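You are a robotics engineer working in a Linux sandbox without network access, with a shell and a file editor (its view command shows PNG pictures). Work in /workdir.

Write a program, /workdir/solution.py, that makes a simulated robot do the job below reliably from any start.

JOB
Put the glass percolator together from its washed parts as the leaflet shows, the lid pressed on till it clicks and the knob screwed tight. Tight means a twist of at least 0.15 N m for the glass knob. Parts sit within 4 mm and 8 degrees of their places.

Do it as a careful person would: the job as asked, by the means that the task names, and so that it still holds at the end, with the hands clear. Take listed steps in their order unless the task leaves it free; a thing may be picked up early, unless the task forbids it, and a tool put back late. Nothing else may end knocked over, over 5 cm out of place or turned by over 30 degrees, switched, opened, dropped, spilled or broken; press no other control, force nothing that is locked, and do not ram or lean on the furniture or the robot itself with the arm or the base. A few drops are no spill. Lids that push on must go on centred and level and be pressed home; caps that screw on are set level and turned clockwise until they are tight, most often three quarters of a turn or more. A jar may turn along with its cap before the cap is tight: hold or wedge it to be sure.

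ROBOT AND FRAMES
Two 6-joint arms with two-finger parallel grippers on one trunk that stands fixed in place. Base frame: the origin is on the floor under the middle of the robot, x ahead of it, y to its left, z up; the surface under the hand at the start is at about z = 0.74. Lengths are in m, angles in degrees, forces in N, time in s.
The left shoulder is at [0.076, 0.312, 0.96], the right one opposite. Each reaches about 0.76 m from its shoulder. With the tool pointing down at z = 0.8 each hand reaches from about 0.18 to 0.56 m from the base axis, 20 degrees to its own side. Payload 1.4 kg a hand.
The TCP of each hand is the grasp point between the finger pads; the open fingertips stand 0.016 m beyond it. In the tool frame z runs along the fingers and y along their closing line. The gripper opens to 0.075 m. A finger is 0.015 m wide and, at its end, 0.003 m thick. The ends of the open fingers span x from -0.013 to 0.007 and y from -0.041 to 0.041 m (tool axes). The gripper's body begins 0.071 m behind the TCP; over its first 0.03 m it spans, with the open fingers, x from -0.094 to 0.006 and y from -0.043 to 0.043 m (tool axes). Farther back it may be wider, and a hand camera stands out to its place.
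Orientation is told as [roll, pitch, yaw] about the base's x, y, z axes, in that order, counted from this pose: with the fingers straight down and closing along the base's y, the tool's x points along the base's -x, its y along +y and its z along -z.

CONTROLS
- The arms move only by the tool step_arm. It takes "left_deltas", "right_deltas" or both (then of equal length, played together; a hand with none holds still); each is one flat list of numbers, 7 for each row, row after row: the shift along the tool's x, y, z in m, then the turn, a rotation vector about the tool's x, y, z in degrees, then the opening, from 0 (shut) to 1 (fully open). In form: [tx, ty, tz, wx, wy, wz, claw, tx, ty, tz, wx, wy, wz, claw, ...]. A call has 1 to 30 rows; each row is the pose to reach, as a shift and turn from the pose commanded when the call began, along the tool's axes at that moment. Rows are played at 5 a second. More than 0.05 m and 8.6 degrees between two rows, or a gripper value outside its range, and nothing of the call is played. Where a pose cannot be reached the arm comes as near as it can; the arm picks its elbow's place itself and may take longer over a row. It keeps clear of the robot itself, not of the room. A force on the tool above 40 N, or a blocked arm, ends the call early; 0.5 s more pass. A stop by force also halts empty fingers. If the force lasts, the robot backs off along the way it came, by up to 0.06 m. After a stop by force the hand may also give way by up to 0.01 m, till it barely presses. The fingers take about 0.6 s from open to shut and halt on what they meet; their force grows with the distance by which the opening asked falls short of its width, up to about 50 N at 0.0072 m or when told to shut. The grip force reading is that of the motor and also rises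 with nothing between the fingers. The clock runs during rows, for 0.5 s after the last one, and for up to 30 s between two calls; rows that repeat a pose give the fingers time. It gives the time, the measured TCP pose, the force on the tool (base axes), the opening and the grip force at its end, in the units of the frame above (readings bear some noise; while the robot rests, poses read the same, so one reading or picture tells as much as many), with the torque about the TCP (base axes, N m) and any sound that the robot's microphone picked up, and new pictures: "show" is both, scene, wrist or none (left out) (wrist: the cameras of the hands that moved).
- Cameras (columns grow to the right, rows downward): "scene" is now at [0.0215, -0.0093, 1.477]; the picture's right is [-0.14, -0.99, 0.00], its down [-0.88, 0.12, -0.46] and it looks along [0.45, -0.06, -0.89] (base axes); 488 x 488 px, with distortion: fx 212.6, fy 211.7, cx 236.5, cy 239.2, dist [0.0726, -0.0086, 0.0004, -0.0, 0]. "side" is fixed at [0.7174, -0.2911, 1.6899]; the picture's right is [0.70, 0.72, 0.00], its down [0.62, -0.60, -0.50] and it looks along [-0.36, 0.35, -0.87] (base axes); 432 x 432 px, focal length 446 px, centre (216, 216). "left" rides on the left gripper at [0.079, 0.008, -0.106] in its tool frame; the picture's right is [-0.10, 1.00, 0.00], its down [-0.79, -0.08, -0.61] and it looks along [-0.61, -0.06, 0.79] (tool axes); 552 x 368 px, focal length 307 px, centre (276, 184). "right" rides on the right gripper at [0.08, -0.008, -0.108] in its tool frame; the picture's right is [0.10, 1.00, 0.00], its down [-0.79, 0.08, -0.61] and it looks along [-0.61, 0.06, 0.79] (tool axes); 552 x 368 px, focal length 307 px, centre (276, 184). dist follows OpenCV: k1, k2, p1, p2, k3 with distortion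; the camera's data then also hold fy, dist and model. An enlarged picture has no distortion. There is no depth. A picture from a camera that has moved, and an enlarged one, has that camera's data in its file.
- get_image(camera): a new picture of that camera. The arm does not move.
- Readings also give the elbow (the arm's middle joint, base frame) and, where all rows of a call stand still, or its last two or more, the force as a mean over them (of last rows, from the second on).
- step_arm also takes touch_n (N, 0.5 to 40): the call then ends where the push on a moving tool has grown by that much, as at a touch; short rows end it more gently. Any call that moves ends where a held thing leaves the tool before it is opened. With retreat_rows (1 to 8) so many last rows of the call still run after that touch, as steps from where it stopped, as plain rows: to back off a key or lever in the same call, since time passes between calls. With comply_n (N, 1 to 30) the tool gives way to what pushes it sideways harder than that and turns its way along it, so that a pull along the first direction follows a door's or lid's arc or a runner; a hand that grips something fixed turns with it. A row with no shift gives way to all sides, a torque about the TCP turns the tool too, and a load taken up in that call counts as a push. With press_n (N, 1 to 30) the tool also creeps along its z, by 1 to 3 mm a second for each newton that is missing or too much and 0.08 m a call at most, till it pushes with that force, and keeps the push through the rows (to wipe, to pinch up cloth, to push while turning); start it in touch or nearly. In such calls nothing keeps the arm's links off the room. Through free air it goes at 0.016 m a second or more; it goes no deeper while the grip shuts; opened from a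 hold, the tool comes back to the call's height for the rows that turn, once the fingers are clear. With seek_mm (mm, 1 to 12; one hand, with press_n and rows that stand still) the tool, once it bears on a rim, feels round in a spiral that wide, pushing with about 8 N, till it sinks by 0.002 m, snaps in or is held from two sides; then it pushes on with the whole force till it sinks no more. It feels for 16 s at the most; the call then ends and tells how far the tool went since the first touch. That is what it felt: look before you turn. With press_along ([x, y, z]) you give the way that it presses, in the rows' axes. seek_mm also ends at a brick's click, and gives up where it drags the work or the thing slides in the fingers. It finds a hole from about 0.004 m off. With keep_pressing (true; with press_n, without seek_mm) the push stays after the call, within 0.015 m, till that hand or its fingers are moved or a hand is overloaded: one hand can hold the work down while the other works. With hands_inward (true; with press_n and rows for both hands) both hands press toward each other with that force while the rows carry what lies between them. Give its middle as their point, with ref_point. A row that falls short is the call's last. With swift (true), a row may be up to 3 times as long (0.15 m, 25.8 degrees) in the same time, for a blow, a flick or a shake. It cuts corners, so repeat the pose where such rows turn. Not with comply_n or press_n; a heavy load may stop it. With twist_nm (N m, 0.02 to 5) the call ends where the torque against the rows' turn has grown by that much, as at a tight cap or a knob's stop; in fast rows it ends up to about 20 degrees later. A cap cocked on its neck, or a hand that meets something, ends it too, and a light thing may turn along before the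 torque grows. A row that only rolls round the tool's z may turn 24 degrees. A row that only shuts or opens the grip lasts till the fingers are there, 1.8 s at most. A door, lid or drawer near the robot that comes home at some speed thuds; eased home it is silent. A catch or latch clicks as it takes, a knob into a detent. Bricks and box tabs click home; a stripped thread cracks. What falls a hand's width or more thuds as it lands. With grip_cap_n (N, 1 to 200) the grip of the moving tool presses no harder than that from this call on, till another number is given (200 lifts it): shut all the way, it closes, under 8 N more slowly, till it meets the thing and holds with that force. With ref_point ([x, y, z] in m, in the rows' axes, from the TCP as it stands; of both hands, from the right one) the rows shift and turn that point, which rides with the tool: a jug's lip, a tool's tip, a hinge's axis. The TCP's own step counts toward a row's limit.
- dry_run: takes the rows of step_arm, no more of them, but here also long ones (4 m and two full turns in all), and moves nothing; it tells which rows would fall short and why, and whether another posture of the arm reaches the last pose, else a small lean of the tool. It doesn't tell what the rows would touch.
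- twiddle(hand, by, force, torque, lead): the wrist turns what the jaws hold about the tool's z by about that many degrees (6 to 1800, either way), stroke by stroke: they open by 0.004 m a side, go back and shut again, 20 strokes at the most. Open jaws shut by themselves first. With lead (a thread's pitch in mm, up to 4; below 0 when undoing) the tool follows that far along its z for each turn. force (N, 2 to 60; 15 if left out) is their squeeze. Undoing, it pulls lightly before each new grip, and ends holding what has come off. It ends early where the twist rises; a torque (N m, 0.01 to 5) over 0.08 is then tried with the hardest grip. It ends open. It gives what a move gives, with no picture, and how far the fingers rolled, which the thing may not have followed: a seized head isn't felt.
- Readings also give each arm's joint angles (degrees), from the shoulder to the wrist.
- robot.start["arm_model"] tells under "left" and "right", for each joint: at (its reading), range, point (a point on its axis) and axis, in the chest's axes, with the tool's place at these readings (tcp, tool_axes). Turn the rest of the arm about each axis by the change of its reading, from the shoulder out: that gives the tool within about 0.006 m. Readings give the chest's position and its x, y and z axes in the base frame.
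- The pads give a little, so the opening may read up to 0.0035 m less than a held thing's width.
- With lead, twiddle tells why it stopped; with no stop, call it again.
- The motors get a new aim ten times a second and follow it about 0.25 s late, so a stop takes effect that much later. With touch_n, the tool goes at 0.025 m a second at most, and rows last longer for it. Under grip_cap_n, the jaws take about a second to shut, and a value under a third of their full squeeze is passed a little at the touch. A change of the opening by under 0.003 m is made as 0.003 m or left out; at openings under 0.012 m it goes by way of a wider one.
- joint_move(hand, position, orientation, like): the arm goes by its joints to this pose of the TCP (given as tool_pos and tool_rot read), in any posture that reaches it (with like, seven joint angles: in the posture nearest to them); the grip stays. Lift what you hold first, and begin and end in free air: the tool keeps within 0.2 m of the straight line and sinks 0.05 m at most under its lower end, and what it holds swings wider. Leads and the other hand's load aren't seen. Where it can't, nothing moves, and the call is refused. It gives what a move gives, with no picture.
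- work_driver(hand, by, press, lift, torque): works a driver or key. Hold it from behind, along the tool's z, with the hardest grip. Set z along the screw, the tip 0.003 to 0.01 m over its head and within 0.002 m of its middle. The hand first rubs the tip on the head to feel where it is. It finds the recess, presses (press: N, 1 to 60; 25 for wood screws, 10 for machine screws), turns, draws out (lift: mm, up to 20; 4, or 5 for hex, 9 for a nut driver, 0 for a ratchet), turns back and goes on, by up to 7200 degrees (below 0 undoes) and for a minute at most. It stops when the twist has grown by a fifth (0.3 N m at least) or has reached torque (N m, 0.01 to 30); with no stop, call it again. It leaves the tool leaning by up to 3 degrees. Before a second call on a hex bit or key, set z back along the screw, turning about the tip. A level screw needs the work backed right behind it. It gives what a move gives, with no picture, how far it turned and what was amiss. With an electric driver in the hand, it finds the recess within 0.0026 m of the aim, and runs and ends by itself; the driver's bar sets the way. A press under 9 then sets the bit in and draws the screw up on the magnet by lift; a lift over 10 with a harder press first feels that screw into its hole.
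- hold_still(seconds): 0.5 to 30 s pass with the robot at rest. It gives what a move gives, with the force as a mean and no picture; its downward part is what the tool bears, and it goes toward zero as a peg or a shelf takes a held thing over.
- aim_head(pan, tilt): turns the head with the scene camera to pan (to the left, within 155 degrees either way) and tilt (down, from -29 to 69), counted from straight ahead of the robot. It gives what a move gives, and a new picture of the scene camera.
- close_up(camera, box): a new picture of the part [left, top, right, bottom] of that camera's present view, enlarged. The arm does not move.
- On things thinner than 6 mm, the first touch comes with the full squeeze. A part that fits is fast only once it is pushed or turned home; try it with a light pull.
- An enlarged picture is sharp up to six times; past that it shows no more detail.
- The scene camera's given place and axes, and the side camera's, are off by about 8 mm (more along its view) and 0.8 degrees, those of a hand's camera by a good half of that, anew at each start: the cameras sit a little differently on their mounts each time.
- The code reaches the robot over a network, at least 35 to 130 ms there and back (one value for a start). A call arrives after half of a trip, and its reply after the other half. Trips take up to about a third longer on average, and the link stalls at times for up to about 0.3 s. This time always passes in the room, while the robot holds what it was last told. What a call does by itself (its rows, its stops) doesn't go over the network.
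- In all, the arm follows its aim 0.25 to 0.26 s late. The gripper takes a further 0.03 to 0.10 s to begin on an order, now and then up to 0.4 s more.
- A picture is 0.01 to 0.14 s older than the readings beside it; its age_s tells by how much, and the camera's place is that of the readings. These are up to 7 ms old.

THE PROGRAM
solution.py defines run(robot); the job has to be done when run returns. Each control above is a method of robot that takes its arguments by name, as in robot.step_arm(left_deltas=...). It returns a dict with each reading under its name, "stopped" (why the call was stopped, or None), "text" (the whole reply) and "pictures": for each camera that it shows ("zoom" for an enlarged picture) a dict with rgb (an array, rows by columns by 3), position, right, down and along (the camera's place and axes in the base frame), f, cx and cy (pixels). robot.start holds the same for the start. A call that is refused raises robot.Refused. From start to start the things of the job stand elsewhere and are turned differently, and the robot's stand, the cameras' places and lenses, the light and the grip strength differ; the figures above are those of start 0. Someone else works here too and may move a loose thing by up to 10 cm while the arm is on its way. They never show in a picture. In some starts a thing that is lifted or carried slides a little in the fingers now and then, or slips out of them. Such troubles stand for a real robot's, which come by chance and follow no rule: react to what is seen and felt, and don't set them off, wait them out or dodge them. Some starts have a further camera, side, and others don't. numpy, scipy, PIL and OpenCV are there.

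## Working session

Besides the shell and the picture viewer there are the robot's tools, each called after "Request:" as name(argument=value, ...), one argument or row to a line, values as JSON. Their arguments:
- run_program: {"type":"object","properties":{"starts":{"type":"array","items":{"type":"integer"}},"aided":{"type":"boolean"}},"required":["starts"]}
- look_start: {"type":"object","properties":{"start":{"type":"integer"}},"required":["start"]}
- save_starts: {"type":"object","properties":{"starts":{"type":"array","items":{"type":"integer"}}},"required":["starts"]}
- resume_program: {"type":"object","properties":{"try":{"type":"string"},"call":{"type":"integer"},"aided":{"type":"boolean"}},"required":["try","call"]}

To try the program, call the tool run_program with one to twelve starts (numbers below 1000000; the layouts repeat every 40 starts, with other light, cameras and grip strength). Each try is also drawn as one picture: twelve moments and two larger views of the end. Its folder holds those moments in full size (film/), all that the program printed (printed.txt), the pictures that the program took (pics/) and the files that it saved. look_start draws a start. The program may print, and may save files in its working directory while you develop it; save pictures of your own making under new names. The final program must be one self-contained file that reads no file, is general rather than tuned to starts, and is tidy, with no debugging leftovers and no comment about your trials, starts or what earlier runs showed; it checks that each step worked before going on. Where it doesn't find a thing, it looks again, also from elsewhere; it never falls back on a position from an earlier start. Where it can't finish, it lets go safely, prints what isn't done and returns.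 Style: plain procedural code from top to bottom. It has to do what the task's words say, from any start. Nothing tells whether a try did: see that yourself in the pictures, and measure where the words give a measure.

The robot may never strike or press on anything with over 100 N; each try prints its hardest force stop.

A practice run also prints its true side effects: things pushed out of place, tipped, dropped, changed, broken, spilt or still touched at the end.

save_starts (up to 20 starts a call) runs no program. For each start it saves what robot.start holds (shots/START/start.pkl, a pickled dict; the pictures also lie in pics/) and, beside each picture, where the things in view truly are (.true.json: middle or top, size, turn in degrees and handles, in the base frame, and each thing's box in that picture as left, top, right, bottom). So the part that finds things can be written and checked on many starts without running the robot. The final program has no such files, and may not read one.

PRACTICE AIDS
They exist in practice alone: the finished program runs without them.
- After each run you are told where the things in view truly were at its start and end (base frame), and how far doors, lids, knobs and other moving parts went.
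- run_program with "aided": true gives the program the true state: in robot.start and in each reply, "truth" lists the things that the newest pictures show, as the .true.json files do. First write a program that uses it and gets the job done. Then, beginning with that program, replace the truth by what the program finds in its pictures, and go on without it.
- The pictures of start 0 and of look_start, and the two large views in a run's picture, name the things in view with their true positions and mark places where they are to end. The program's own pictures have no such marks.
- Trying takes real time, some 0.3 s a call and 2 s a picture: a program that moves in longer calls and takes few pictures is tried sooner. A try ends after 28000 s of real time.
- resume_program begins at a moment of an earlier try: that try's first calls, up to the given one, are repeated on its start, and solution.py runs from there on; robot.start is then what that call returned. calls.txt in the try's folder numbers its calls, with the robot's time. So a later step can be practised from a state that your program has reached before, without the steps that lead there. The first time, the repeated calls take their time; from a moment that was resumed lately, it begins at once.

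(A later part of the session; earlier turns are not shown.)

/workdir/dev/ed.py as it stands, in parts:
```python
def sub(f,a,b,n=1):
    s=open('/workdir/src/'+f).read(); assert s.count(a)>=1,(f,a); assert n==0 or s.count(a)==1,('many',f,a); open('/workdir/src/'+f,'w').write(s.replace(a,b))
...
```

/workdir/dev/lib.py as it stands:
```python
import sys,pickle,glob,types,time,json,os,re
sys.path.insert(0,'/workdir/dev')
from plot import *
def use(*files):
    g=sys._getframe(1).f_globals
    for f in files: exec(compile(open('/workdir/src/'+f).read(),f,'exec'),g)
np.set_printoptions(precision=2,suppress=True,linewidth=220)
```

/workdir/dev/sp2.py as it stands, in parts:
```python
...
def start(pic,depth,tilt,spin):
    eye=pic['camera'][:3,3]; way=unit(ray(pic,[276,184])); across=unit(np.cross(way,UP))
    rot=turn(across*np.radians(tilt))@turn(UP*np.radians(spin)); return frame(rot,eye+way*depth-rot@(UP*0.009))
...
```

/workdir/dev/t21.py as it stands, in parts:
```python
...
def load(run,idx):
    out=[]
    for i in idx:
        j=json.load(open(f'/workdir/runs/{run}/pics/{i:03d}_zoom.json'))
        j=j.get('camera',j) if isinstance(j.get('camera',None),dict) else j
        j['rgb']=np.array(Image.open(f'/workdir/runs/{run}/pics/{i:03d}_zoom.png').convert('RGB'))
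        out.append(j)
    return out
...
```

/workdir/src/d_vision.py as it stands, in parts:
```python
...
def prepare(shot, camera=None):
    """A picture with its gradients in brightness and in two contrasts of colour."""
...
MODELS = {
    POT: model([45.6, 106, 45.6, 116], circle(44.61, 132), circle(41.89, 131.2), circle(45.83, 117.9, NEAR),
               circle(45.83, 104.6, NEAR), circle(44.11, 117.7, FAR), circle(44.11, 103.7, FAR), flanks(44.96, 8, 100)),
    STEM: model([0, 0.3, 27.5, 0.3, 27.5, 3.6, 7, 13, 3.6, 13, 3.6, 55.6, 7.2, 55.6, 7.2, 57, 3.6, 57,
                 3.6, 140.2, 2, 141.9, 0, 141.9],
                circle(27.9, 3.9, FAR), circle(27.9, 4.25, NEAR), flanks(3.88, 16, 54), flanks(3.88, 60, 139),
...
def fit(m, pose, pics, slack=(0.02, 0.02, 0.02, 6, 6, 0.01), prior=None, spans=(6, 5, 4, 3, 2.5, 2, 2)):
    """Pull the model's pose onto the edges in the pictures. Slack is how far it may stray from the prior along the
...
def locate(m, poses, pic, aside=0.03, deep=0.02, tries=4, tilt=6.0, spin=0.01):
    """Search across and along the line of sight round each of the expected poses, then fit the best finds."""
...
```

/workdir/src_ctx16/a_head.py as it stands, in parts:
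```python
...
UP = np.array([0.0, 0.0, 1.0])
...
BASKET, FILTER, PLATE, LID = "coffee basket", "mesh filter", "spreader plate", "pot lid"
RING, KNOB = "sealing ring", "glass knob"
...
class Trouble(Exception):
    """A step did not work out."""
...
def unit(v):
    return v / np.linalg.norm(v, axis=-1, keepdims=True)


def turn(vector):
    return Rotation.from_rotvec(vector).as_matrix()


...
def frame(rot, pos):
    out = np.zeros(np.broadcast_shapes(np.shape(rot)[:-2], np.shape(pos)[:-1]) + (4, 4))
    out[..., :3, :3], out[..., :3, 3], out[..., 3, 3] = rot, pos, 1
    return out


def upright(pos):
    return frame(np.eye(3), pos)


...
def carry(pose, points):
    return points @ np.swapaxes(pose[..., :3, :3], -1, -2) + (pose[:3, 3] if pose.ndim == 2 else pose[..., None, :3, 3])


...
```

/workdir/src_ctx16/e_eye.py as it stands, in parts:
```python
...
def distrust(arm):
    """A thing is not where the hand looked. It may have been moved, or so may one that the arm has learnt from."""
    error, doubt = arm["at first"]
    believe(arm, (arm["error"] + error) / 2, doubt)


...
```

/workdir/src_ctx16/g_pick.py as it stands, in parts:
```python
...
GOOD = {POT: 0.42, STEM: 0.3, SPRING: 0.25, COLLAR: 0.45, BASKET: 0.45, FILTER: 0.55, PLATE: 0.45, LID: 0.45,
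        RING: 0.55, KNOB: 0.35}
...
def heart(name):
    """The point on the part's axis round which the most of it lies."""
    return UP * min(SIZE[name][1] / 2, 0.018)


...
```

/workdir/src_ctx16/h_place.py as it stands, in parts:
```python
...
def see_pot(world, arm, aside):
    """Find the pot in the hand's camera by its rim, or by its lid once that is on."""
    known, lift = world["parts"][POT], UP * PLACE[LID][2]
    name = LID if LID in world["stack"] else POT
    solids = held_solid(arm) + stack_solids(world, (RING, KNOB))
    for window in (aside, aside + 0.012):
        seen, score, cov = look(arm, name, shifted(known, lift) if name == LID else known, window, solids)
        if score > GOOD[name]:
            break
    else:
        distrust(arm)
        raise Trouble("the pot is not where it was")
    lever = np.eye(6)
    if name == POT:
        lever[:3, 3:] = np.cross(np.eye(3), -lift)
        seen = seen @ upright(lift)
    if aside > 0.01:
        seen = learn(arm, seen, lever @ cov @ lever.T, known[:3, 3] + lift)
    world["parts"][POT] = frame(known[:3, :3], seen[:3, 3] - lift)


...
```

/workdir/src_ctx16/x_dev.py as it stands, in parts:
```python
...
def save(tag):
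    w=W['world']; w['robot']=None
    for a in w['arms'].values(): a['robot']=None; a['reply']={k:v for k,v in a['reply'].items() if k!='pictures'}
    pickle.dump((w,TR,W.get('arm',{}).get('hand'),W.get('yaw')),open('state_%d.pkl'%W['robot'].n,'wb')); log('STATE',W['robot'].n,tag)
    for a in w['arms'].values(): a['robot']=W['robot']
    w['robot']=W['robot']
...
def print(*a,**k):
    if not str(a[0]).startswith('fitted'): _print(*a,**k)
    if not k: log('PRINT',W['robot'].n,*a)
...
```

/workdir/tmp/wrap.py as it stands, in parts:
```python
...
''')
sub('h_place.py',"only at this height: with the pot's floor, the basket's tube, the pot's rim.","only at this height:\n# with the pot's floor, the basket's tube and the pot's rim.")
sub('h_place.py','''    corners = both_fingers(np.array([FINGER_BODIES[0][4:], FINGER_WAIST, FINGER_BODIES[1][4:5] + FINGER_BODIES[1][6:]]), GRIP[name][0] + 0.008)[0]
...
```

```bash
cd /workdir; cat src/d_vision.py
```

```text
# ---------------------------------------------------------------- edge models in pictures

def view_of(shot, camera=None):
    """A picture with its camera. That camera's frame is the picture's own unless one is given."""
    return {"rgb": shot["rgb"], "free": np.ones(shot["rgb"].shape[:2], bool), "f": shot["f"],
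            "camera": camera_of(shot) if camera is None else camera, "centre": np.array([shot["cx"], shot["cy"]]) - 0.5}


def prepare(shot, camera=None):
    """A picture with its gradients in brightness and in two contrasts of colour."""
    lab = cv2.transform(shot["rgb"].astype(np.float32), np.array([[1 / 3] * 3, [0.6, 0, -0.6], [0.35, -0.7, 0.35]]))
    cv2.GaussianBlur(lab, (0, 0), 0.8, dst=lab)
    gx, gy = cv2.Sobel(lab, -1, 1, 0, scale=0.125), cv2.Sobel(lab, -1, 0, 1, scale=0.125)
    grain = float(np.median(np.sqrt((gx[::3, ::3] ** 2 + gy[::3, ::3] ** 2).sum(2))))
    return dict(view_of(shot, camera), lab=lab, gx=gx, gy=gy, grain=grain)


def camera_of(shot):
    return frame(Rotation.from_matrix(np.c_[shot["right"], shot["down"], shot["along"]]).as_matrix(), shot["position"])


def project(pic, points):
    x = (points - pic["camera"][:3, 3]) @ pic["camera"][:3, :3]
    return pic["centre"] + pic["f"] * x[..., :2] / np.maximum(x[..., 2:], 1e-3), x[..., 2]


def ray(pic, uv):
    x = (np.asarray(uv, float) - pic["centre"]) / pic["f"]
    return np.concatenate([x, np.ones_like(x[..., :1])], -1) @ pic["camera"][:3, :3].T


def onto_plane(pic, uv, z):
    eye, way = pic["camera"][:3, 3], ray(pic, uv)
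    return eye + way * (z - eye[2]) / np.minimum(way[..., 2:], -1e-3)


def edge_offsets(pic, uv, normal, span):
    """For each point the offset along its normal to the best edge nearby, and that edge's strength (0 to 1)."""
    s = np.arange(-np.ceil(span) - 1, np.ceil(span) + 1.01, 0.5 if span < 8 else 1.0)
    tangent = np.c_[-normal[:, 1], normal[:, 0]]
    across, sideways = 0, 0
    for shift in (-1.5, 0, 1.5):
        xy = ((uv + shift * tangent)[:, None] + s[:, None] * normal[:, None]).astype(np.float32)
        gx, gy = (cv2.remap(pic[k], xy, None, cv2.INTER_LINEAR) for k in ("gx", "gy"))
        across = across + (gx * normal[:, :1, None] + gy * normal[:, 1:, None]) / 3
        sideways = sideways + (gx * tangent[:, :1, None] + gy * tangent[:, 1:, None]) / 3
    g = np.linalg.norm(across, axis=2)
    clean = np.maximum(g ** 2 - 6 * (sideways ** 2).sum(2), 0)
    strength = (clean / (g ** 2 + (1.5 * pic["grain"] + 0.8) ** 2))[:, 1:-1]
    peak = (g[:, 1:-1] >= g[:, :-2]) & (g[:, 1:-1] > g[:, 2:])
    merit = peak * strength * g[:, 1:-1] ** 0.3 * np.exp(-(s[1:-1] / span) ** 2 * 1.5)
    k, i = merit.argmax(1), np.arange(len(uv))
    a, b, c = g[i, k], g[i, k + 1], g[i, k + 2]
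    fine = np.clip(0.5 * (a - c) / np.minimum(a - 2 * b + c, -1e-6), -0.5, 0.5)
    return s[k + 1] + fine * (s[1] - s[0]), np.where(merit[i, k] > 0, strength[i, k], 0)


NEAR, FAR, UNDER = 1, -1, 2


def circle(r, z, half=0, bulge=0.0):
    """A round edge, its near or far half, or one that shows only from under the part. With a bulge it is the outline
    of a rounded edge of that radius round this circle: the outer outline, or below zero the inner one."""
    a = np.linspace(0, 2 * np.pi, 8 * int(4.5 + r / 5), endpoint=False)
    return np.column_stack(np.broadcast_arrays(r * np.cos(a), r * np.sin(a), z, -np.sin(a), np.cos(a), 0, bulge, half))


def flanks(r, low, high):
    """The two outlines of a cylinder."""
    z = np.linspace(low, high, 7 + 2 * int((high - low) / 8))[1:-1]
    return np.vstack([np.column_stack(np.broadcast_arrays(0, 0, z, 0, 0, 1, side, 0)) for side in (r, -r)])


def wire(points, radius):
    """The two outlines of a bent wire."""
    along = unit(np.gradient(points, axis=0))
    return np.vstack([np.column_stack([points, along, np.full(len(points), side), np.zeros(len(points))])
                      for side in (radius, -radius)])


def coil(r, turns, heights, radius):
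    t = np.linspace(turns[0], turns[-1], 180)
    return wire(np.c_[r * np.cos(2 * np.pi * t), r * np.sin(2 * np.pi * t), np.interp(t, turns, heights)], radius)


def model(profile, *edges):
    """Edges, and the profile (r, z, r, z, ...) of a solid of revolution just inside them that hides what is behind."""
    e = np.vstack(edges)
    return {"at": e[:, :3] / 1000, "along": e[:, 3:6], "bulge": e[:, 6] / 1000, "half": e[:, 7],
            "profile": np.reshape(profile, (-1, 2)) / 1000}


MODELS = {
    POT: model([45.6, 106, 45.6, 116], circle(44.61, 132), circle(41.89, 131.2), circle(45.83, 117.9, NEAR),
               circle(45.83, 104.6, NEAR), circle(44.11, 117.7, FAR), circle(44.11, 103.7, FAR), flanks(44.96, 8, 100)),
    STEM: model([0, 0.3, 27.5, 0.3, 27.5, 3.6, 7, 13, 3.6, 13, 3.6, 55.6, 7.2, 55.6, 7.2, 57, 3.6, 57,
                 3.6, 140.2, 2, 141.9, 0, 141.9],
                circle(27.9, 3.9, FAR), circle(27.9, 4.25, NEAR), flanks(3.88, 16, 54), flanks(3.88, 60, 139),
                circle(3.88, 140.45), circle(2.19, 142.1), circle(7.52, 57.3), circle(27.7, 0.2, UNDER)),
    SPRING: model([], coil(5.82, [0, 0.72, 5.3, 6.02], [0.8, 0.85, 17.35, 17.4], 0.63)),
    COLLAR: model([4.8, 0.3, 9.3, 0.3, 9.3, 8.6, 5.6, 8.6, 4.8, 0.3],
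                  circle(8.86, 8.11, FAR, 1.02), circle(8.86, 1.02, NEAR, 1.02), flanks(9.88, 1, 8),
                  circle(5.43, 9.1, NEAR), circle(4.58, 7.98, FAR), circle(9.9, 8.4, NEAR),
                  circle(9.6, 0.25, UNDER), circle(5, 0.1, UNDER)),
    BASKET: model([5, 0.3, 29, 0.3, 29.5, 2, 29.5, 35.6, 28.2, 35.6, 28.2, 2, 5.9, 2, 5.9, 35.5, 5, 35.5, 5, 0.3],
                  circle(29.93, 35.9), circle(27.86, 35.9), circle(28.55, 1.38, NEAR, 1.38), flanks(29.93, 2, 34),
                  circle(6.18, 35.85), circle(4.52, 35.85), flanks(6.18, 10, 34),
                  circle(29.5, 0.25, UNDER), circle(4.52, 0, UNDER)),
    FILTER: model([7.5, 0.3, 26, 0.3, 26, 1.2, 10, 1.2, 10, 18.6, 7.5, 18.6, 7.5, 0.3],
                  circle(26.4, 1.57, FAR), circle(26.4, 1.39, NEAR), circle(9.65, 18.6, FAR, 0.71),
                  flanks(10.36, 3, 19), circle(7.03, 19.72, NEAR), circle(7.1, 19.52, FAR), circle(10.36, 1.84, NEAR),
                  circle(26.4, 0, UNDER), circle(7.05, 0, UNDER)),
    PLATE: model([5, 0.3, 29, 0.3, 29, 1.5, 8.4, 1.5, 8.4, 13.5, 7.5, 14.5, 5, 14.5, 5, 0.3],
                 circle(29.47, 1.83), circle(6.87, 13.5, FAR, 1.96), flanks(8.83, 3, 14), circle(4.55, 14.9),
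                 circle(8.17, 15, NEAR), circle(8.83, 1.83, NEAR), circle(29.47, 0, UNDER), circle(4.55, 0, UNDER)),
    LID: model([40, 0.3, 40, 7.3, 45.5, 7.3, 45.5, 9.6, 19, 17.9, 13.7, 17.9, 13.7, 31.5, 12.2, 31.5, 12.2, 15],
               circle(45.86, 9.87), circle(45.86, 7.02, NEAR), circle(14, 31.86), circle(11.85, 31.86),
               flanks(14, 20, 31), circle(14, 18.17, NEAR)),
    RING: model([16.1, 0.6, 19.4, 0.6, 19.4, 2.7, 16.1, 2.7, 16.1, 0.6], circle(19.05, 2.49, FAR, 0.85),
                circle(19.05, 0.85, NEAR, 0.85), circle(16.36, 2.54, NEAR, -0.8), circle(16.36, 0.8, FAR, -0.8)),
    KNOB: model([0, 0.3, 18.6, 0.3, 18.6, 17.4, 16.8, 22.7, 10, 27.6, 0, 27.6],
                circle(19.02, 17.62), circle(17.07, 22.98), circle(9.97, 28.03),
                circle(18.72, 0.3, NEAR, 0.3), flanks(19.02, 1, 17), circle(18.8, 0, UNDER), circle(15.4, 0, UNDER)),
}


def behind_solid(profile, points, eye):
    """Which points a solid of revolution hides from the eye (all in the solid's frame)."""
    way = unit(eye - points)
    climb = np.where(np.abs(way[:, 2:]) < 1e-4, 1e-4, way[:, 2:])
    r0, z0 = profile[:-1].T
    dr, dz = np.diff(profile, axis=0).T
    t0, dt = (z0 - points[:, 2:]) / climb, dz / climb
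    ax, ay = points[:, :1] + way[:, :1] * t0, points[:, 1:2] + way[:, 1:2] * t0
    bx, by = way[:, :1] * dt, way[:, 1:2] * dt
    a, b, c = bx * bx + by * by - dr * dr, ax * bx + ay * by - r0 * dr, ax * ax + ay * ay - r0 * r0
    root = b * b - a * c
    out = np.zeros(len(points), bool)
    for sign in (-1, 1):
        s = (-b + sign * np.sqrt(np.maximum(root, 0))) / np.where(a == 0, 1e-18, a)
        out |= ((root > 1e-9 * b * b) & (s >= 0) & (s <= 1) & (t0 + s * dt > 0.0005)).any(1)
    return out


def behind_hull(planes, points, eye, margin=0.0004):
    """Which points a convex body, given by its planes, hides from the eye."""
    here, there = points @ planes[:, :3].T + planes[:, 3] - margin, planes[:, :3] @ eye + planes[:, 3] - margin
    cut = here / np.where(here == there, 1e-12, here - there)
    enter = np.where(here > 0, np.where(there > 0, np.inf, cut), 0).max(1)
    return enter < np.where((there > 0) & (here <= 0), cut, 1).min(1)


def outline(m, pose, pic):
    """The model's edge points in the base frame, their pixels, their normals there, and which can be seen."""
    camera = pic["camera"][:3, 3]
    eye = (camera - pose[:3, 3]) @ pose[:3, :3]
    t, bulge = m["along"], m["bulge"][:, None]
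    v = eye - m["at"]
    v = v - t * (v * t).sum(1, keepdims=True)
    lean = np.minimum(np.abs(bulge) / np.linalg.norm(v, axis=1, keepdims=True), 1)
    local = m["at"] + bulge * np.sqrt(1 - lean ** 2) * np.cross(t, unit(v)) + np.abs(bulge) * lean * unit(v)
    points = carry(pose, local)
    uv, depth = project(pic, points)
    d = unit(project(pic, points + 1e-5 * t @ pose[:3, :3].T)[0] - uv + 1e-12)
    facing = np.where(m["half"] == UNDER, -eye[2], m["half"] * ((eye - m["at"]) * m["at"])[:, :2].sum(1))
    seen = (depth > 0.02) & (facing >= 0)
    seen &= ~behind_solid(m["profile"], local, eye)
    if not len(m["profile"]):
        # A bare wire: its nearer runs hide the farther ones.
        spine, near = project(pic, carry(pose, m["at"][:len(uv) // 2]))
        width = 1.25 * m["bulge"][0] * pic["f"] / near
        seen &= ~((((uv[:, None] - spine) ** 2).sum(2) < width ** 2) & (near < depth[:, None] - 0.0008)).any(1)
    return points, uv, np.c_[d[:, 1], -d[:, 0]], seen


def in_view(pic, points, uv):
    """Which points lie in the picture and behind nothing that is known to be in the way."""
    camera = pic["camera"][:3, 3]
    seen = (uv > 2).all(1) & (uv < np.array(pic["free"].shape[::-1]) - 3).all(1)
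    for planes in pic.get("hulls", ()):
        seen &= ~behind_hull(planes, points, camera)
    for profile, pose in pic.get("solids", ()):
        back = np.linalg.inv(pose)
        seen &= ~behind_solid(profile, carry(back, points), carry(back, camera))
    return seen


def fit(m, pose, pics, slack=(0.02, 0.02, 0.02, 6, 6, 0.01), prior=None, spans=(6, 5, 4, 3, 2.5, 2, 2)):
    """Pull the model's pose onto the edges in the pictures. Slack is how far it may stray from the prior along the
    base's axes and about its own. Gives the pose, the share of its edges that was found, and the covariance."""
    prior = pose if prior is None else prior
    stiff = np.diag(1 / np.square(np.r_[slack[:3], np.radians(slack[3:])]))
    stiff[3:, 3:] = prior[:3, :3] @ stiff[3:, 3:] @ prior[:3, :3].T
    score, info = 0.0, stiff
    for span in spans:
        rows, offsets, strengths, total = [], [], [], 0
        for pic in pics:
            points, uv, normal, seen = outline(m, pose, pic)
            total += seen.sum()
            seen &= in_view(pic, points, uv)
            if seen.sum() < 8:
                continue
            points, uv, normal = points[seen], uv[seen], normal[seen]
            offset, strength = edge_offsets(pic, uv, normal, span)
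            pull = np.c_[pic["f"] * normal, -((uv - pic["centre"]) * normal).sum(1)] @ pic["camera"][:3, :3].T
            pull /= project(pic, points)[1][:, None]
            rows.append(np.c_[pull, np.cross(points - pose[:3, 3], pull)])
            offsets.append(offset)
            strengths.append(strength)
        if not rows:
            return pose, 0.0, np.linalg.inv(stiff)
        rows, offsets, strengths = np.vstack(rows), np.concatenate(offsets), np.concatenate(strengths)
        off = np.r_[pose[:3, 3] - prior[:3, 3], turn_of(pose[:3, :3] @ prior[:3, :3].T)]
        step = np.zeros(6)
        for width in np.geomspace(span * 0.6, 0.45 + 0.1 * span, 5):
            weight = 0.5 * strengths / (1 + ((offsets - rows @ step) / width) ** 2) ** 2
            info = rows.T @ (rows * weight[:, None]) + stiff
            step = np.linalg.solve(info, rows.T @ (weight * offsets) - stiff @ off)
        score = np.sum(strengths / (1 + (offsets - rows @ step) ** 4)) / max(len(rows), 0.3 * total)
        pose = frame(turn(step[3:]) @ pose[:3, :3], pose[:3, 3] + step[:3])
    return pose, score, np.linalg.inv(info)


def least_found(m, pose, pic):
    """The share of the model's edges that is found, among those that run in the direction where it is least."""
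    points, uv, normal, seen = outline(m, pose, pic)
    seen &= in_view(pic, points, uv)
    if seen.sum() < 8:
        return 0.0
    offsets, strengths = edge_offsets(pic, uv[seen], normal[seen], 2)
    facing = (normal[seen] @ level(np.arange(0, 180, 15.0))[:, :2].T) ** 4 + 1e-9
    return ((strengths / (1 + offsets ** 4)) @ facing / facing.sum(0)).min()


def polish(m, found, pics, slack, prior):
    """Fit again from poses that look much alike, to get out of a fit to the wrong one of two close edges."""
    pivot = m["at"].mean(0)
    radius = np.linalg.norm(m["at"] - pivot, axis=1).mean()
    for _ in range(3):
        pose = found[0]
        middle = carry(pose, pivot)
        line = middle - pics[0]["camera"][:3, 3]
        pixel = np.linalg.norm(line) / pics[0]["f"]
        across = unit(np.cross(line, pose[:3, 2]))
        guesses = []
        for sign in (-1, 1):
            rot = turn(across * sign * min(4 * pixel / radius, np.radians(slack[3])))
            guesses += [frame(rot @ pose[:3, :3], middle + rot @ (pose[:3, 3] - middle)),
                        shifted(pose, line * sign * 3 * pixel / radius), shifted(pose, pose[:3, 2] * sign * 5 * pixel)]
        best = max((fit(m, guess, pics, slack, prior, (4, 3, 2, 2)) for guess in guesses), key=lambda x: x[1])
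        if best[1] < found[1] + 0.02:
            break
        found = best
    return found


def edge_field(pic, blur):
    """How strong the edges are, by doubled direction, as two channels."""
    if ("field", blur) not in pic:
        gx, gy = pic["gx"], pic["gy"]
        xx, yy = np.einsum("ijk,ijk->ij", gx, gx), np.einsum("ijk,ijk->ij", gy, gy)
        field = np.dstack([xx - yy, 2 * np.einsum("ijk,ijk->ij", gx, gy)])
        field *= (pic["free"] / (xx + yy + (2 * pic["grain"] + 1) ** 2))[..., None]
        pic["field", blur] = cv2.GaussianBlur(field, (0, 0), blur, dst=field)
    return pic["field", blur]


def slide(m, pose, pic, window, blur=1.6, count=3):
    """Slide the model's outline over the picture by up to so many pixels: the best shifts, with their scores."""
    _, uv, normal, seen = outline(m, pose, pic)
    seen &= (uv > -window).all(1) & (uv < np.array(pic["free"].shape[::-1]) + window).all(1)
    if seen.sum() < 8:
        return []
    uv, normal = np.rint(uv[seen]).astype(int), normal[seen]
    low, high = uv.min(0), uv.max(0)
    stamp = np.zeros((high[1] - low[1] + 1, high[0] - low[0] + 1, 2), np.float32)
    doubled = np.c_[normal[:, 0] ** 2 - normal[:, 1] ** 2, 2 * normal.prod(1)]
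    np.add.at(stamp, (uv[:, 1] - low[1], uv[:, 0] - low[0]), doubled)
    shift = np.float32([[1, 0, window - low[0]], [0, 1, window - low[1]]])
    size = stamp.shape[1] + 2 * window, stamp.shape[0] + 2 * window
    area = cv2.warpAffine(edge_field(pic, blur), shift, size, flags=cv2.INTER_NEAREST)
    match = cv2.matchTemplate(area, stamp, cv2.TM_CCORR) / len(uv)
    v, u = np.nonzero(match >= cv2.dilate(match, np.ones((7, 7))))
    return [(match[v[k], u[k]], np.array([u[k], v[k]]) - window) for k in np.argsort(-match[v, u])[:count]]


def locate(m, poses, pic, aside=0.03, deep=0.02, tries=4, tilt=6.0, spin=0.01):
    """Search across and along the line of sight round each of the expected poses, then fit the best finds."""
    eye, found = pic["camera"][:3, 3], []
    for pose in poses:
        middle = carry(pose, m["at"].mean(0))
        z = project(pic, middle)[1]
        size = np.ptp(m["at"], axis=0).max() * pic["f"] / z
        for dz in np.linspace(-deep, deep, 1 + 2 * int(deep / z * size / 7 + 0.6)) if deep / z * size > 2.8 else [0]:
            guess = shifted(pose, (middle - eye) * dz / z)
            for score, shift in slide(m, guess, pic, int(np.clip(aside * pic["f"] / z, 2, 250))):
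                found.append((score, shifted(guess, pic["camera"][:3, :2] @ shift * (z + dz) / pic["f"])))
    found.sort(key=lambda x: -x[0])
    slack = (0.01, 0.01, 0.01, tilt, tilt, spin)
    fits = [(fit(m, guess, [pic], slack), guess) for _, guess in found[:tries]]
    best, guess = max(fits, key=lambda x: x[0][1], default=((poses[0], 0.0, None), None))
    if best[1] < 0.15:
        return best
    return polish(m, best, [pic], slack, frame(swing(best[0][:3, 2], guess[:3, 2]) @ best[0][:3, :3], best[0][:3, 3]))


# One finger's corners (x, distance from its pad, z in mm): its outline as its camera sees it, and its two bodies.
FINGER_OUTLINE = np.array([[-45.5, 1.64, -29.1], [-9.2, -0.22, 13.06], [4.39, 0.18, 15.85], [4.39, 2.85, 15.04],
                           [4.64, 7.59, -12.16], [4.88, 24.15, -52.24]])
FINGER_WAIST = [[4.6, 0.5, -12.2], [4.6, 7.6, -12.2], [-31, 0.9, -12.2], [-31, 7.6, -12.2]]
FINGER_BODIES = (FINGER_WAIST + [[4.4, 0, 15.9], [4.4, 2.9, 15.1], [-10, 0, 14], [-10, 2.9, 14]],
                 FINGER_WAIST + [[5, 3, -64], [5, 25, -52], [6, 25, -64], [-73, 2.5, -64], [-73, 25, -64]])
RAILS = [[x, y, z] for x in (-94, 7) for y in (-62, 62) for z in (-62.5, -90)]


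def both_fingers(corners, gap):
    return [(np.array(corners) + [0, gap * 500, 0]) * [1, side, 1] for side in (1, -1)]


def hand_bodies(gap):
    """The corners of the convex bodies that make up the hand, in the tool's frame."""
    fingers = [finger for body in FINGER_BODIES for finger in both_fingers(body, gap)]
    return [np.array(corners) / 1000 for corners in [RAILS] + fingers]


def hand_picture(shot, arm):
    """A hand camera's picture, with the hand's own shape and the robot's platform marked as being in the way."""
    pic = prepare(shot, tool_pose(arm) @ arm["mount"])
    bodies = [carry(tool_pose(arm), corners) for corners in hand_bodies(arm["opening"])]
    pic["hulls"] = [ConvexHull(corners).equations for corners in bodies + [carry(arm["drift"], box_corners(PLATFORM))]]
    hand = np.zeros(pic["free"].shape, np.uint8)
    for corners in bodies:
        cv2.fillConvexPoly(hand, cv2.convexHull(np.rint(project(pic, corners)[0]).astype(np.int32)), 1)
    pic["free"] = cv2.dilate(hand, np.ones((7, 7))) == 0
    return pic
```

```bash
cd /workdir; cat dev/pv.py; python3 - <<'E'
import pickle
P=pickle.load(open('/workdir/runs/086_start262/pics.pkl','rb'))
i0=[i for i,p in enumerate(P) if p[0].startswith('picked pot lid')][0]
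print([(i,P[i][0]) for i in range(i0,i0+26)])
P=pickle.load(open('/workdir/runs/086_start202/pics.pkl','rb'))
i0=[i for i,p in enumerate(P) if p[0].startswith('picked pot lid')][0]
print([(i,P[i][0]) for i in range(i0,i0+12)])
E
```

```text
from lib import *
d=sorted(glob.glob('/workdir/runs/*'))[-1] if sys.argv[1]=='-' else sorted(glob.glob('/workdir/runs/'+sys.argv[1]+'*'))[0]
P=pickle.load(open(d+'/pics.pkl','rb'))
if len(sys.argv)==2: print(d,[(i,t) for i,(t,_) in enumerate(P)]); sys.exit()
idx=[]
for a in sys.argv[2].split(','):
    if re.match(r'^-?\d+$',a): idx.append(int(a))
    elif re.match(r'^-?\d*:-?\d*$',a): idx+=list(range(len(P)))[slice(*[int(x) if x else None for x in a.split(':')])]
    else: idx+=[i for i,(t,_) in enumerate(P) if re.search(a,t)]
ims=[]
for i in idx:
    im=cv2.imdecode(P[i][1],1)
    if im.shape[1]==552: im=np.ascontiguousarray(im[::-1,::-1])
    cv2.putText(im,'%d %s'%(i,P[i][0]),(4,18),0,0.6,(255,255,0),2); ims.append(im)
n=int(sys.argv[3]) if len(sys.argv)>3 else 4
sheet(ims,'/workdir/tmp/a.png',min(n,len(ims)),min(1,1600/(552*n)))
[(124, 'picked pot lid'), (125, 'pot lid 0.64'), (126, 'percolator pot 0.58'), (127, 'pot lid 0.65'), (128, 'pot lid 0.60'), (129, 'percolator pot 0.31'), (130, 'percolator pot 0.39'), (131, 'trouble pot lid'), (132, 'down pot lid'), (133, 'pot lid 0.74'), (134, 'pot lid 0.74'), (135, 'pot lid 0.75'), (136, 'pot lid 0.70'), (137, 'picked pot lid'), (138, 'pot lid 0.59'), (139, 'percolator pot 0.68'), (140, 'pot lid 0.60'), (141, 'pot lid 0.64'), (142, 'percolator pot 0.29'), (143, 'percolator pot 0.37'), (144, 'trouble pot lid'), (145, 'pot lid 0.61'), (146, 'percolator pot 0.60'), (147, 'pot lid 0.63'), (148, 'pot lid 0.59'), (149, 'percolator pot 0.37')]
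[(118, 'picked pot lid'), (119, 'trouble pot lid'), (120, 'pot lid 0.76'), (121, 'pot lid 0.76'), (122, 'pot lid 0.78'), (123, 'pot lid 0.74'), (124, 'picked pot lid'), (125, 'pot lid 0.69'), (126, 'percolator pot 0.62'), (127, 'pot lid 0.71'), (128, 'pot lid 0.72'), (129, 'percolator pot 0.56')]
```

```bash
cd /workdir; python3 dev/pv.py 086_start202 126,129 2; cp tmp/a.png tmp/b.png; python3 dev/pv.py 086_start262 126,129,142,149 2; python3 - <<'E'
from PIL import Image
a,b=Image.open('/workdir/tmp/a.png'),Image.open('/workdir/tmp/b.png')
W=Image.new('RGB',(a.width,a.height+b.height)); W.paste(a,(0,0)); W.paste(b,(0,a.height)); W=W.resize((W.width*5//4,W.height*5//4),Image.LANCZOS); W.save('/workdir/tmp/a.png')
E
```

```text
(no output)
```

View /workdir/tmp/a.png

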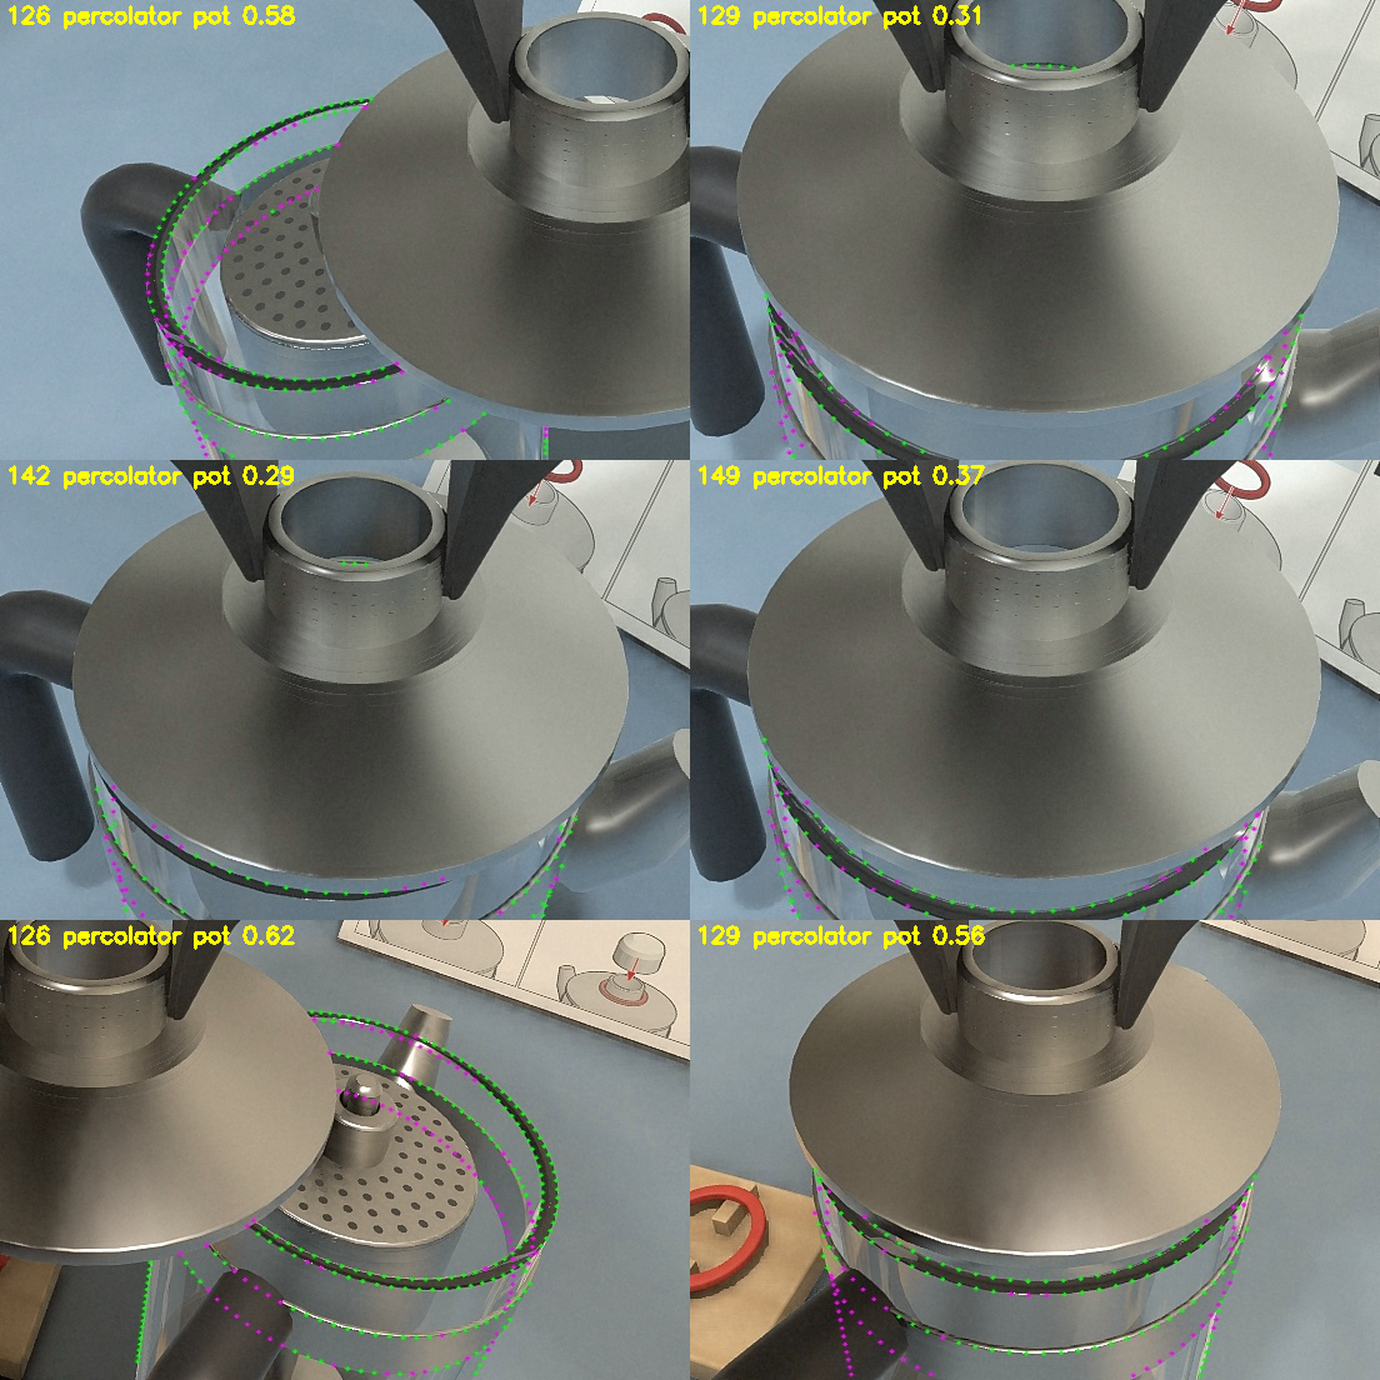

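```bash
cd /workdir/dev; python3 - <<'E'
from ed import *
sub('h_place.py','''        if score > GOOD[name]:
            break
    else:
        distrust(arm)
        raise Trouble("the pot is not where it was")''','''        # The held lid hides most of the pot from close above it, where the pot has been seen just before.
        glimpsed = arm["held"] == LID and window < 0.01 and np.linalg.norm(carry(seen - known, lift)) < 0.004
        if score > GOOD[name] / (2 if glimpsed else 1):
            break
    else:
        distrust(arm)
        raise Trouble("the pot is not where it was")''')
E
cd ..; for i in 701 704 709; do cat runs/085_start262/pics/${i}_zoom.json; echo; done; cat runs/085_start262/pics/000_right.json; python3 - <<'E'
from PIL import Image
d='/workdir/runs/085_start262/pics/'
W=Image.new('RGB',(1104,368))
for i,n in enumerate((704,709)): W.paste(Image.open(d+f'{n}_zoom.png').convert('RGB').rotate(180),(i*552,0))
W.save('/workdir/tmp/a.png')
E
cat > solution.py <<'E'
def run(robot):
    print(robot.start["text"])
    for t in robot.start.get("truth", []): print(t)
    r = robot.get_image(camera="right")
    for t in r.get("truth", []): print(t)
E
```

```text
{"position": [0.2334, -0.3833, 0.8771], "right": [0.1848, 0.9827, 0.0067], "down": [0.5679, -0.1124, 0.8154], "along": [0.8021, -0.1469, -0.5788], "f": 615.6, "cx": 274.5, "cy": 322.9, "age_s": 0.025}
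{"position": [0.2536, -0.3877, 0.8618], "right": [0.1921, 0.9814, 0.0042], "down": [0.5599, -0.1132, 0.8208], "along": [0.806, -0.1553, -0.5712], "f": 800.0, "cx": 260.5, "cy": 403.4, "age_s": 0.032}
{"position": [0.2559, -0.3869, 0.8358], "right": [0.1844, 0.9829, 0.0034], "down": [0.5601, -0.1079, 0.8213], "along": [0.8076, -0.1495, -0.5704], "f": 725.9, "cx": 267.1, "cy": 283.5, "age_s": 0.03}
{"position": [0.177, -0.104, 1.115], "right": [-0.1119, 0.9936, -0.0142], "down": [0.7753, 0.0963, 0.6242], "along": [0.6216, 0.0589, -0.7811], "f": 306.8, "cx": 276.0, "cy": 184.0, "age_s": 0.018}
```

View /workdir/tmp/a.png

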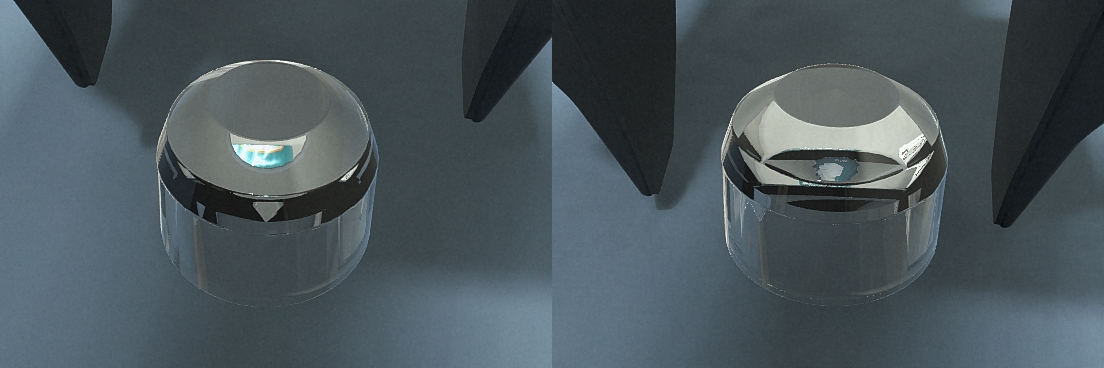

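Request:
resume_program(
  try="085_start262",
  call=659,
  aided=true,
)

```text
start 262: the program ran to its end; ended at 1035 s after 1 calls; force stops 1, the hardest at 40 N; side effects: none; picture: runs/087_start262/film.png
truly, at the start (base frame, m): percolator pot middle [0.432, 0.005, 0.806], turned 114.0 degrees; pump stem middle [0.292, 0.005, 0.811], turned -104.0 degrees; basket spring middle [0.573, 0.22, 0.746], turned -52.0 degrees; brass collar middle [0.422, 0.186, 0.744], turned 36.0 degrees; coffee basket middle [0.485, -0.148, 0.758], turned 164.0 degrees; mesh filter middle [0.52, -0.29, 0.75], turned 19.0 degrees; spreader plate middle [0.536, 0.194, 0.748], turned -87.0 degrees; sealing ring middle [0.192, 0.095, 0.762], turned -92.0 degrees; pot lid middle [0.218, -0.368, 0.756], turned 172.0 degrees; glass knob middle [0.364, -0.414, 0.754], turned 144.0 degrees; draining board middle [0.194, 0.145, 0.75], turned -92.0 degrees
truly, at the end (base frame, m): percolator pot middle [0.432, 0.005, 0.806], turned 114.0 degrees; pump stem middle [0.436, -0.007, 0.815], turned -99.0 degrees; basket spring middle [0.436, -0.007, 0.811], turned -137.0 degrees; brass collar middle [0.436, -0.007, 0.824], turned -4.0 degrees; coffee basket middle [0.436, -0.007, 0.847], turned -174.0 degrees; mesh filter middle [0.436, -0.007, 0.841], turned 40.0 degrees; spreader plate middle [0.436, -0.007, 0.872], turned -140.0 degrees; sealing ring middle [0.438, -0.007, 0.885], turned -38.0 degrees; pot lid middle [0.437, -0.007, 0.881], turned -129.0 degrees; glass knob middle [0.364, -0.414, 0.754], turned 144.0 degrees; coffee bag middle [0.763, -0.501, 0.847], turned -104.0 degrees; draining board middle [0.195, 0.146, 0.75], turned -91.0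 degrees
.06, 0.015], 'yaw': -140.0, 'tilt': 0, 'foot_top_z': [0.865, 0.88]}
{'name': 'sealing ring', 'centre': [0.438, -0.007, 0.885], 'size': [0.04, 0.04, 0.004], 'yaw': -38.0, 'tilt': 0, 'foot_top_z': [0.883, 0.887]}
{'name': 'pot lid', 'centre': [0.437, -0.007, 0.881], 'size': [0.092, 0.092, 0.032], 'yaw': -129.0, 'tilt': 0, 'foot_top_z': [0.865, 0.897]}
{'name': 'glass knob', 'centre': [0.364, -0.414, 0.754], 'size': [0.038, 0.038, 0.028], 'yaw': 144.0, 'tilt': 0, 'foot_top_z': [0.74, 0.768]}
{'name': 'coffee bag', 'centre': [0.763, -0.501, 0.847], 'size': [0.125, 0.062, 0.215], 'yaw': -104.0, 'tilt': 0, 'foot_top_z': [0.74, 0.955]}
{'name': 'draining board', 'centre': [0.195, 0.146, 0.75], 'size': [0.17, 0.064, 0.021], 'yaw': -91.0, 'tilt': 0, 'foot_top_z': [0.74, 0.761]}
{'name': 'percolator pot', 'centre': [0.432, 0.005, 0.806], 'size': [0.165, 0.09, 0.133], 'yaw': 114.0, 'tilt': 0, 'foot_top_z': [0.74, 0.873]}
{'name': 'pump stem', 'centre': [0.436, -0.007, 0.815], 'size': [0.056, 0.056, 0.142], 'yaw': -99.0, 'tilt': 0, 'foot_top_z': [0.744, 0.886]}
{'name': 'basket spring', 'centre': [0.436, -0.007, 0.811], 'size': [0.014, 0.013, 0.018], 'yaw': -137.0, 'tilt': 180, 'foot_top_z': [0.802, 0.82]}
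{'name': 'brass collar', 'centre': [0.436, -0.007, 0.824], 'size': [0.02, 0.019, 0.009], 'yaw': -4.0, 'tilt': 0, 'foot_top_z': [0.82, 0.829]}
{'name': 'coffee basket', 'centre': [0.436, -0.007, 0.847], 'size': [0.06, 0.06, 0.036], 'yaw': -174.0, 'tilt': 0, 'foot_top_z': [0.829, 0.865]}
{'name': 'mesh filter', 'centre': [0.436, -0.007, 0.841], 'size': [0.053, 0.053, 0.02], 'yaw': 40.0, 'tilt': 0, 'foot_top_z': [0.831, 0.851]}
{'name': 'spreader plate', 'centre': [0.436, -0.007, 0.872], 'size': [0.06, 0.06, 0.015], 'yaw': -140.0, 'tilt': 0, 'foot_top_z': [0.865, 0.88]}
{'name': 'sealing ring', 'centre': [0.438, -0.007, 0.885], 'size': [0.04, 0.04, 0.004], 'yaw': -38.0, 'tilt': 0, 'foot_top_z': [0.883, 0.887]}
{'name': 'pot lid', 'centre': [0.437, -0.007, 0.881], 'size': [0.092, 0.092, 0.032], 'yaw': -129.0, 'tilt': 0, 'foot_top_z': [0.865, 0.897]}
{'name': 'glass knob', 'centre': [0.364, -0.414, 0.754], 'size': [0.038, 0.038, 0.028], 'yaw': 144.0, 'tilt': 0, 'foot_top_z': [0.74, 0.768]}
{'name': 'coffee bag', 'centre': [0.763, -0.501, 0.847], 'size': [0.125, 0.062, 0.215], 'yaw': -104.0, 'tilt': 0, 'foot_top_z': [0.74, 0.955]}
{'name': 'draining board', 'centre': [0.195, 0.146, 0.75], 'size': [0.17, 0.064, 0.021], 'yaw': -91.0, 'tilt': 0, 'foot_top_z': [0.74, 0.761]}
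```

```bash
cd /workdir; python3 dev/final.py; head -c 1800 runs/087_start262/printed.txt
```

```text
unused top ['run']
2620 lines; over 130: 0 over 120: 0
clock: 1034.7
left_tool_pos: [0.099, 0.5139, 0.9956]
left_tool_rot: [-0.4, -4.5, 75.7]
left_contact_force: [-0.1, 0.6, -0.1]
left_torque: [0.01, -0.01, -0.01]
left_finger_gap: 0.0258
left_finger_force: 0.1
left_joint angles: [-79.5, -6.3, 0.0, 106.4, 75.4, 89.3, -3.7]
left_elbow: [0.0581, 0.2909, 1.222]
right_tool_pos: [0.3587, -0.4073, 0.7521]
right_tool_rot: [2.3, -16.3, -17.2]
right_contact_force: [0.2, 2.4, 6.5]
right_torque: [-0.24, 0.03, -0.05]
right_finger_gap: 0.0579
right_finger_force: 0.1
right_joint angles: [-21.0, 26.9, 0.0, 129.4, 7.6, 86.7, -3.7]
right_elbow: [0.1899, -0.35, 1.195]
right joints allow a turn about the tool's z of: [130.0, -120.0]
chest position: [-0.0001, 0.0001, 0.9599]
chest axes: [[1.0, 0.0, 0.0001], [0.0, 1.0, -0.0002], [-0.0001, 0.0002, 1.0]]
head pan, tilt: [-0.1, 59.9]
stops so far: 1, the hardest at 40 N
stopped in row 3 (right hand): the force on the tool passed its limit at 40 N (the readings are from after the stop); the commanded pose is now the measured one
{'name': 'percolator pot', 'centre': [0.432, 0.005, 0.806], 'size': [0.165, 0.09, 0.133], 'yaw': 114.0, 'tilt': 0, 'foot_top_z': [0.74, 0.873]}
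{'name': 'pump stem', 'centre': [0.436, -0.007, 0.815], 'size': [0.056, 0.056, 0.142], 'yaw': -99.0, 'tilt': 0, 'foot_top_z': [0.744, 0.886]}
{'name': 'basket spring', 'centre': [0.436, -0.007, 0.811], 'size': [0.014, 0.013, 0.018], 'yaw': -137.0, 'tilt': 180, 'foot_top_z': [0.802, 0.82]}
{'name': 'brass collar', 'centre': [0.436, -0.007, 0.824], 'size': [0.02, 0.019, 0.009], 'yaw': -4.0, 'tilt': 0, 'foot_top_z': [0.82, 0.829]}
{'name': 'coffee basket', 'centre': [0.436, -0.007, 0.847], 'size': [0.06, 0.06, 0.036], 'yaw': -174.0, 'tilt': 0, 'foot_top_z': [0.829, 0.865]}
{'name': 'mesh filter', 'centre': [0.436, -0.007, 0.841], 'size'
```

```bash
cd /workdir; cat > dev/t26.py <<'E'
import sys
sys.argv[0]='x'
exec(open('/workdir/dev/t22.py').read())
np.set_printoptions(precision=1,suppress=True)
m=MODELS[KNOB]
for i in (701,704,709):
    f=f'/workdir/runs/085_start262/pics/{i}_zoom'; j=json.load(open(f+'.json')); j['rgb']=np.array(Image.open(f+'.png').convert('RGB')); pic=prepare(j)
    p0,s0,_=locate(m,[upright(np.array([.364,-.414,.74]))],pic,.03,.03,12)
    print(i,'best',round(s0,2),p0[:3,3]*1000,np.degrees(p0[:2,2]))
    eye=pic['camera'][:3,3]; mid=carry(p0,heart(KNOB)); way=unit(mid-eye); out=set()
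    for d in np.arange(-.016,.0161,.002):
      for t in (-8,-4,0,4,8):
        r=turn(unit(np.cross(way,UP))*np.radians(t)); g=frame(r,mid+d*way-r@mid)@p0
        p,s,_=fit(m,g,[pic],(0.01,0.01,0.01,6,6,.01),spans=(6,4,3,2,2))
        out.add((round(s,2),)+tuple(np.round((p-p0)[:3,3]*1000).astype(int).tolist())+(int(round(np.degrees(p[0,2]-p0[0,2]))),))
    print(sorted(out)[::-1][:14])
E
python3 dev/t26.py; grep -h "look glass knob" runs/0[6-8]*/log.txt | python3 -c "
import sys,re,numpy as np
R=np.array([[float(x) for x in re.findall(r'-?\d+\.\d*',l)[:4]] for l in sys.stdin]); print(len(R),np.percentile(R[:,0],[1,5,25,50]),np.percentile(R[:,3],[0,1,5,50,95,99,100]))"
```

```text
701 best 0.68 [ 344.9 -401.   738.8] [ 3.7 -2.9]
[(np.float64(0.68), 0, 0, 0, 0), (np.float64(0.67), 0, 0, 0, 0), (np.float64(0.52), 3, 0, -2, -1), (np.float64(0.52), 2, 0, -1, -1), (np.float64(0.47), 4, 0, -3, -2), (np.float64(0.47), 4, 0, -4, -2), (np.float64(0.44), -1, 0, 1, 5), (np.float64(0.44), -1, 0, 0, 6), (np.float64(0.44), -1, 0, 0, 5), (np.float64(0.44), -1, 0, 0, 4), (np.float64(0.43), 5, -1, -4, -1), (np.float64(0.43), -1, 0, 0, 5), (np.float64(0.41), -1, 0, -1, 6), (np.float64(0.4), 1, 0, 0, -8)]
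704 best 0.69 [ 346.7 -400.7  740.2] [ 3.6 -3. ]
[(np.float64(0.7), 0, 0, 0, 0), (np.float64(0.69), 0, 0, 0, 0), (np.float64(0.63), 1, 0, -1, -1), (np.float64(0.62), 0, 0, 0, 1), (np.float64(0.51), 2, 0, -2, -1), (np.float64(0.44), -1, 0, 1, 0), (np.float64(0.4), -1, 0, 0, 5), (np.float64(0.39), -1, 0, 0, 6), (np.float64(0.39), -3, 0, 2, 2), (np.float64(0.38), 3, 0, -2, -2), (np.float64(0.38), -1, 0, 0, 6), (np.float64(0.37), 3, 0, -2, -2), (np.float64(0.37), -1, 0, 0, 6), (np.float64(0.36), 3, 0, -3, -3)]
709 best 0.67 [ 347.5 -402.8  740.1] [ 4.1 -3. ]
[(np.float64(0.67), 0, 0, 0, 0), (np.float64(0.66), 0, 0, 0, 0), (np.float64(0.47), 0, 0, 0, 2), (np.float64(0.44), 0, 0, 0, 4), (np.float64(0.43), -1, 1, 1, 0), (np.float64(0.4), 3, 0, -2, -3), (np.float64(0.37), 3, -1, -3, 0), (np.float64(0.37), -1, 0, 0, 6), (np.float64(0.36), 4, -1, -2, -3), (np.float64(0.36), 2, -1, 0, -6), (np.float64(0.36), 1, -1, -1, 3), (np.float64(0.36), -1, 0, 0, 8), (np.float64(0.36), -1, 0, 0, 6), (np.float64(0.35), 1, 0, 0, -5)]
383 [0.2274 0.34   0.51   0.57  ] [-3.33500e+01 -1.83074e+01 -2.39200e+00 -3.00000e-02  1.08500e+00
  4.56500e+00  9.76000e+00]
```

```bash
cd /workdir; python3 dev/final.py; cp solution.py tmp/final_v5.py; rm -rf src_ctx17; cp -r src src_ctx17
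```

```text
unused top ['run']
2620 lines; over 130: 0 over 120: 0
```

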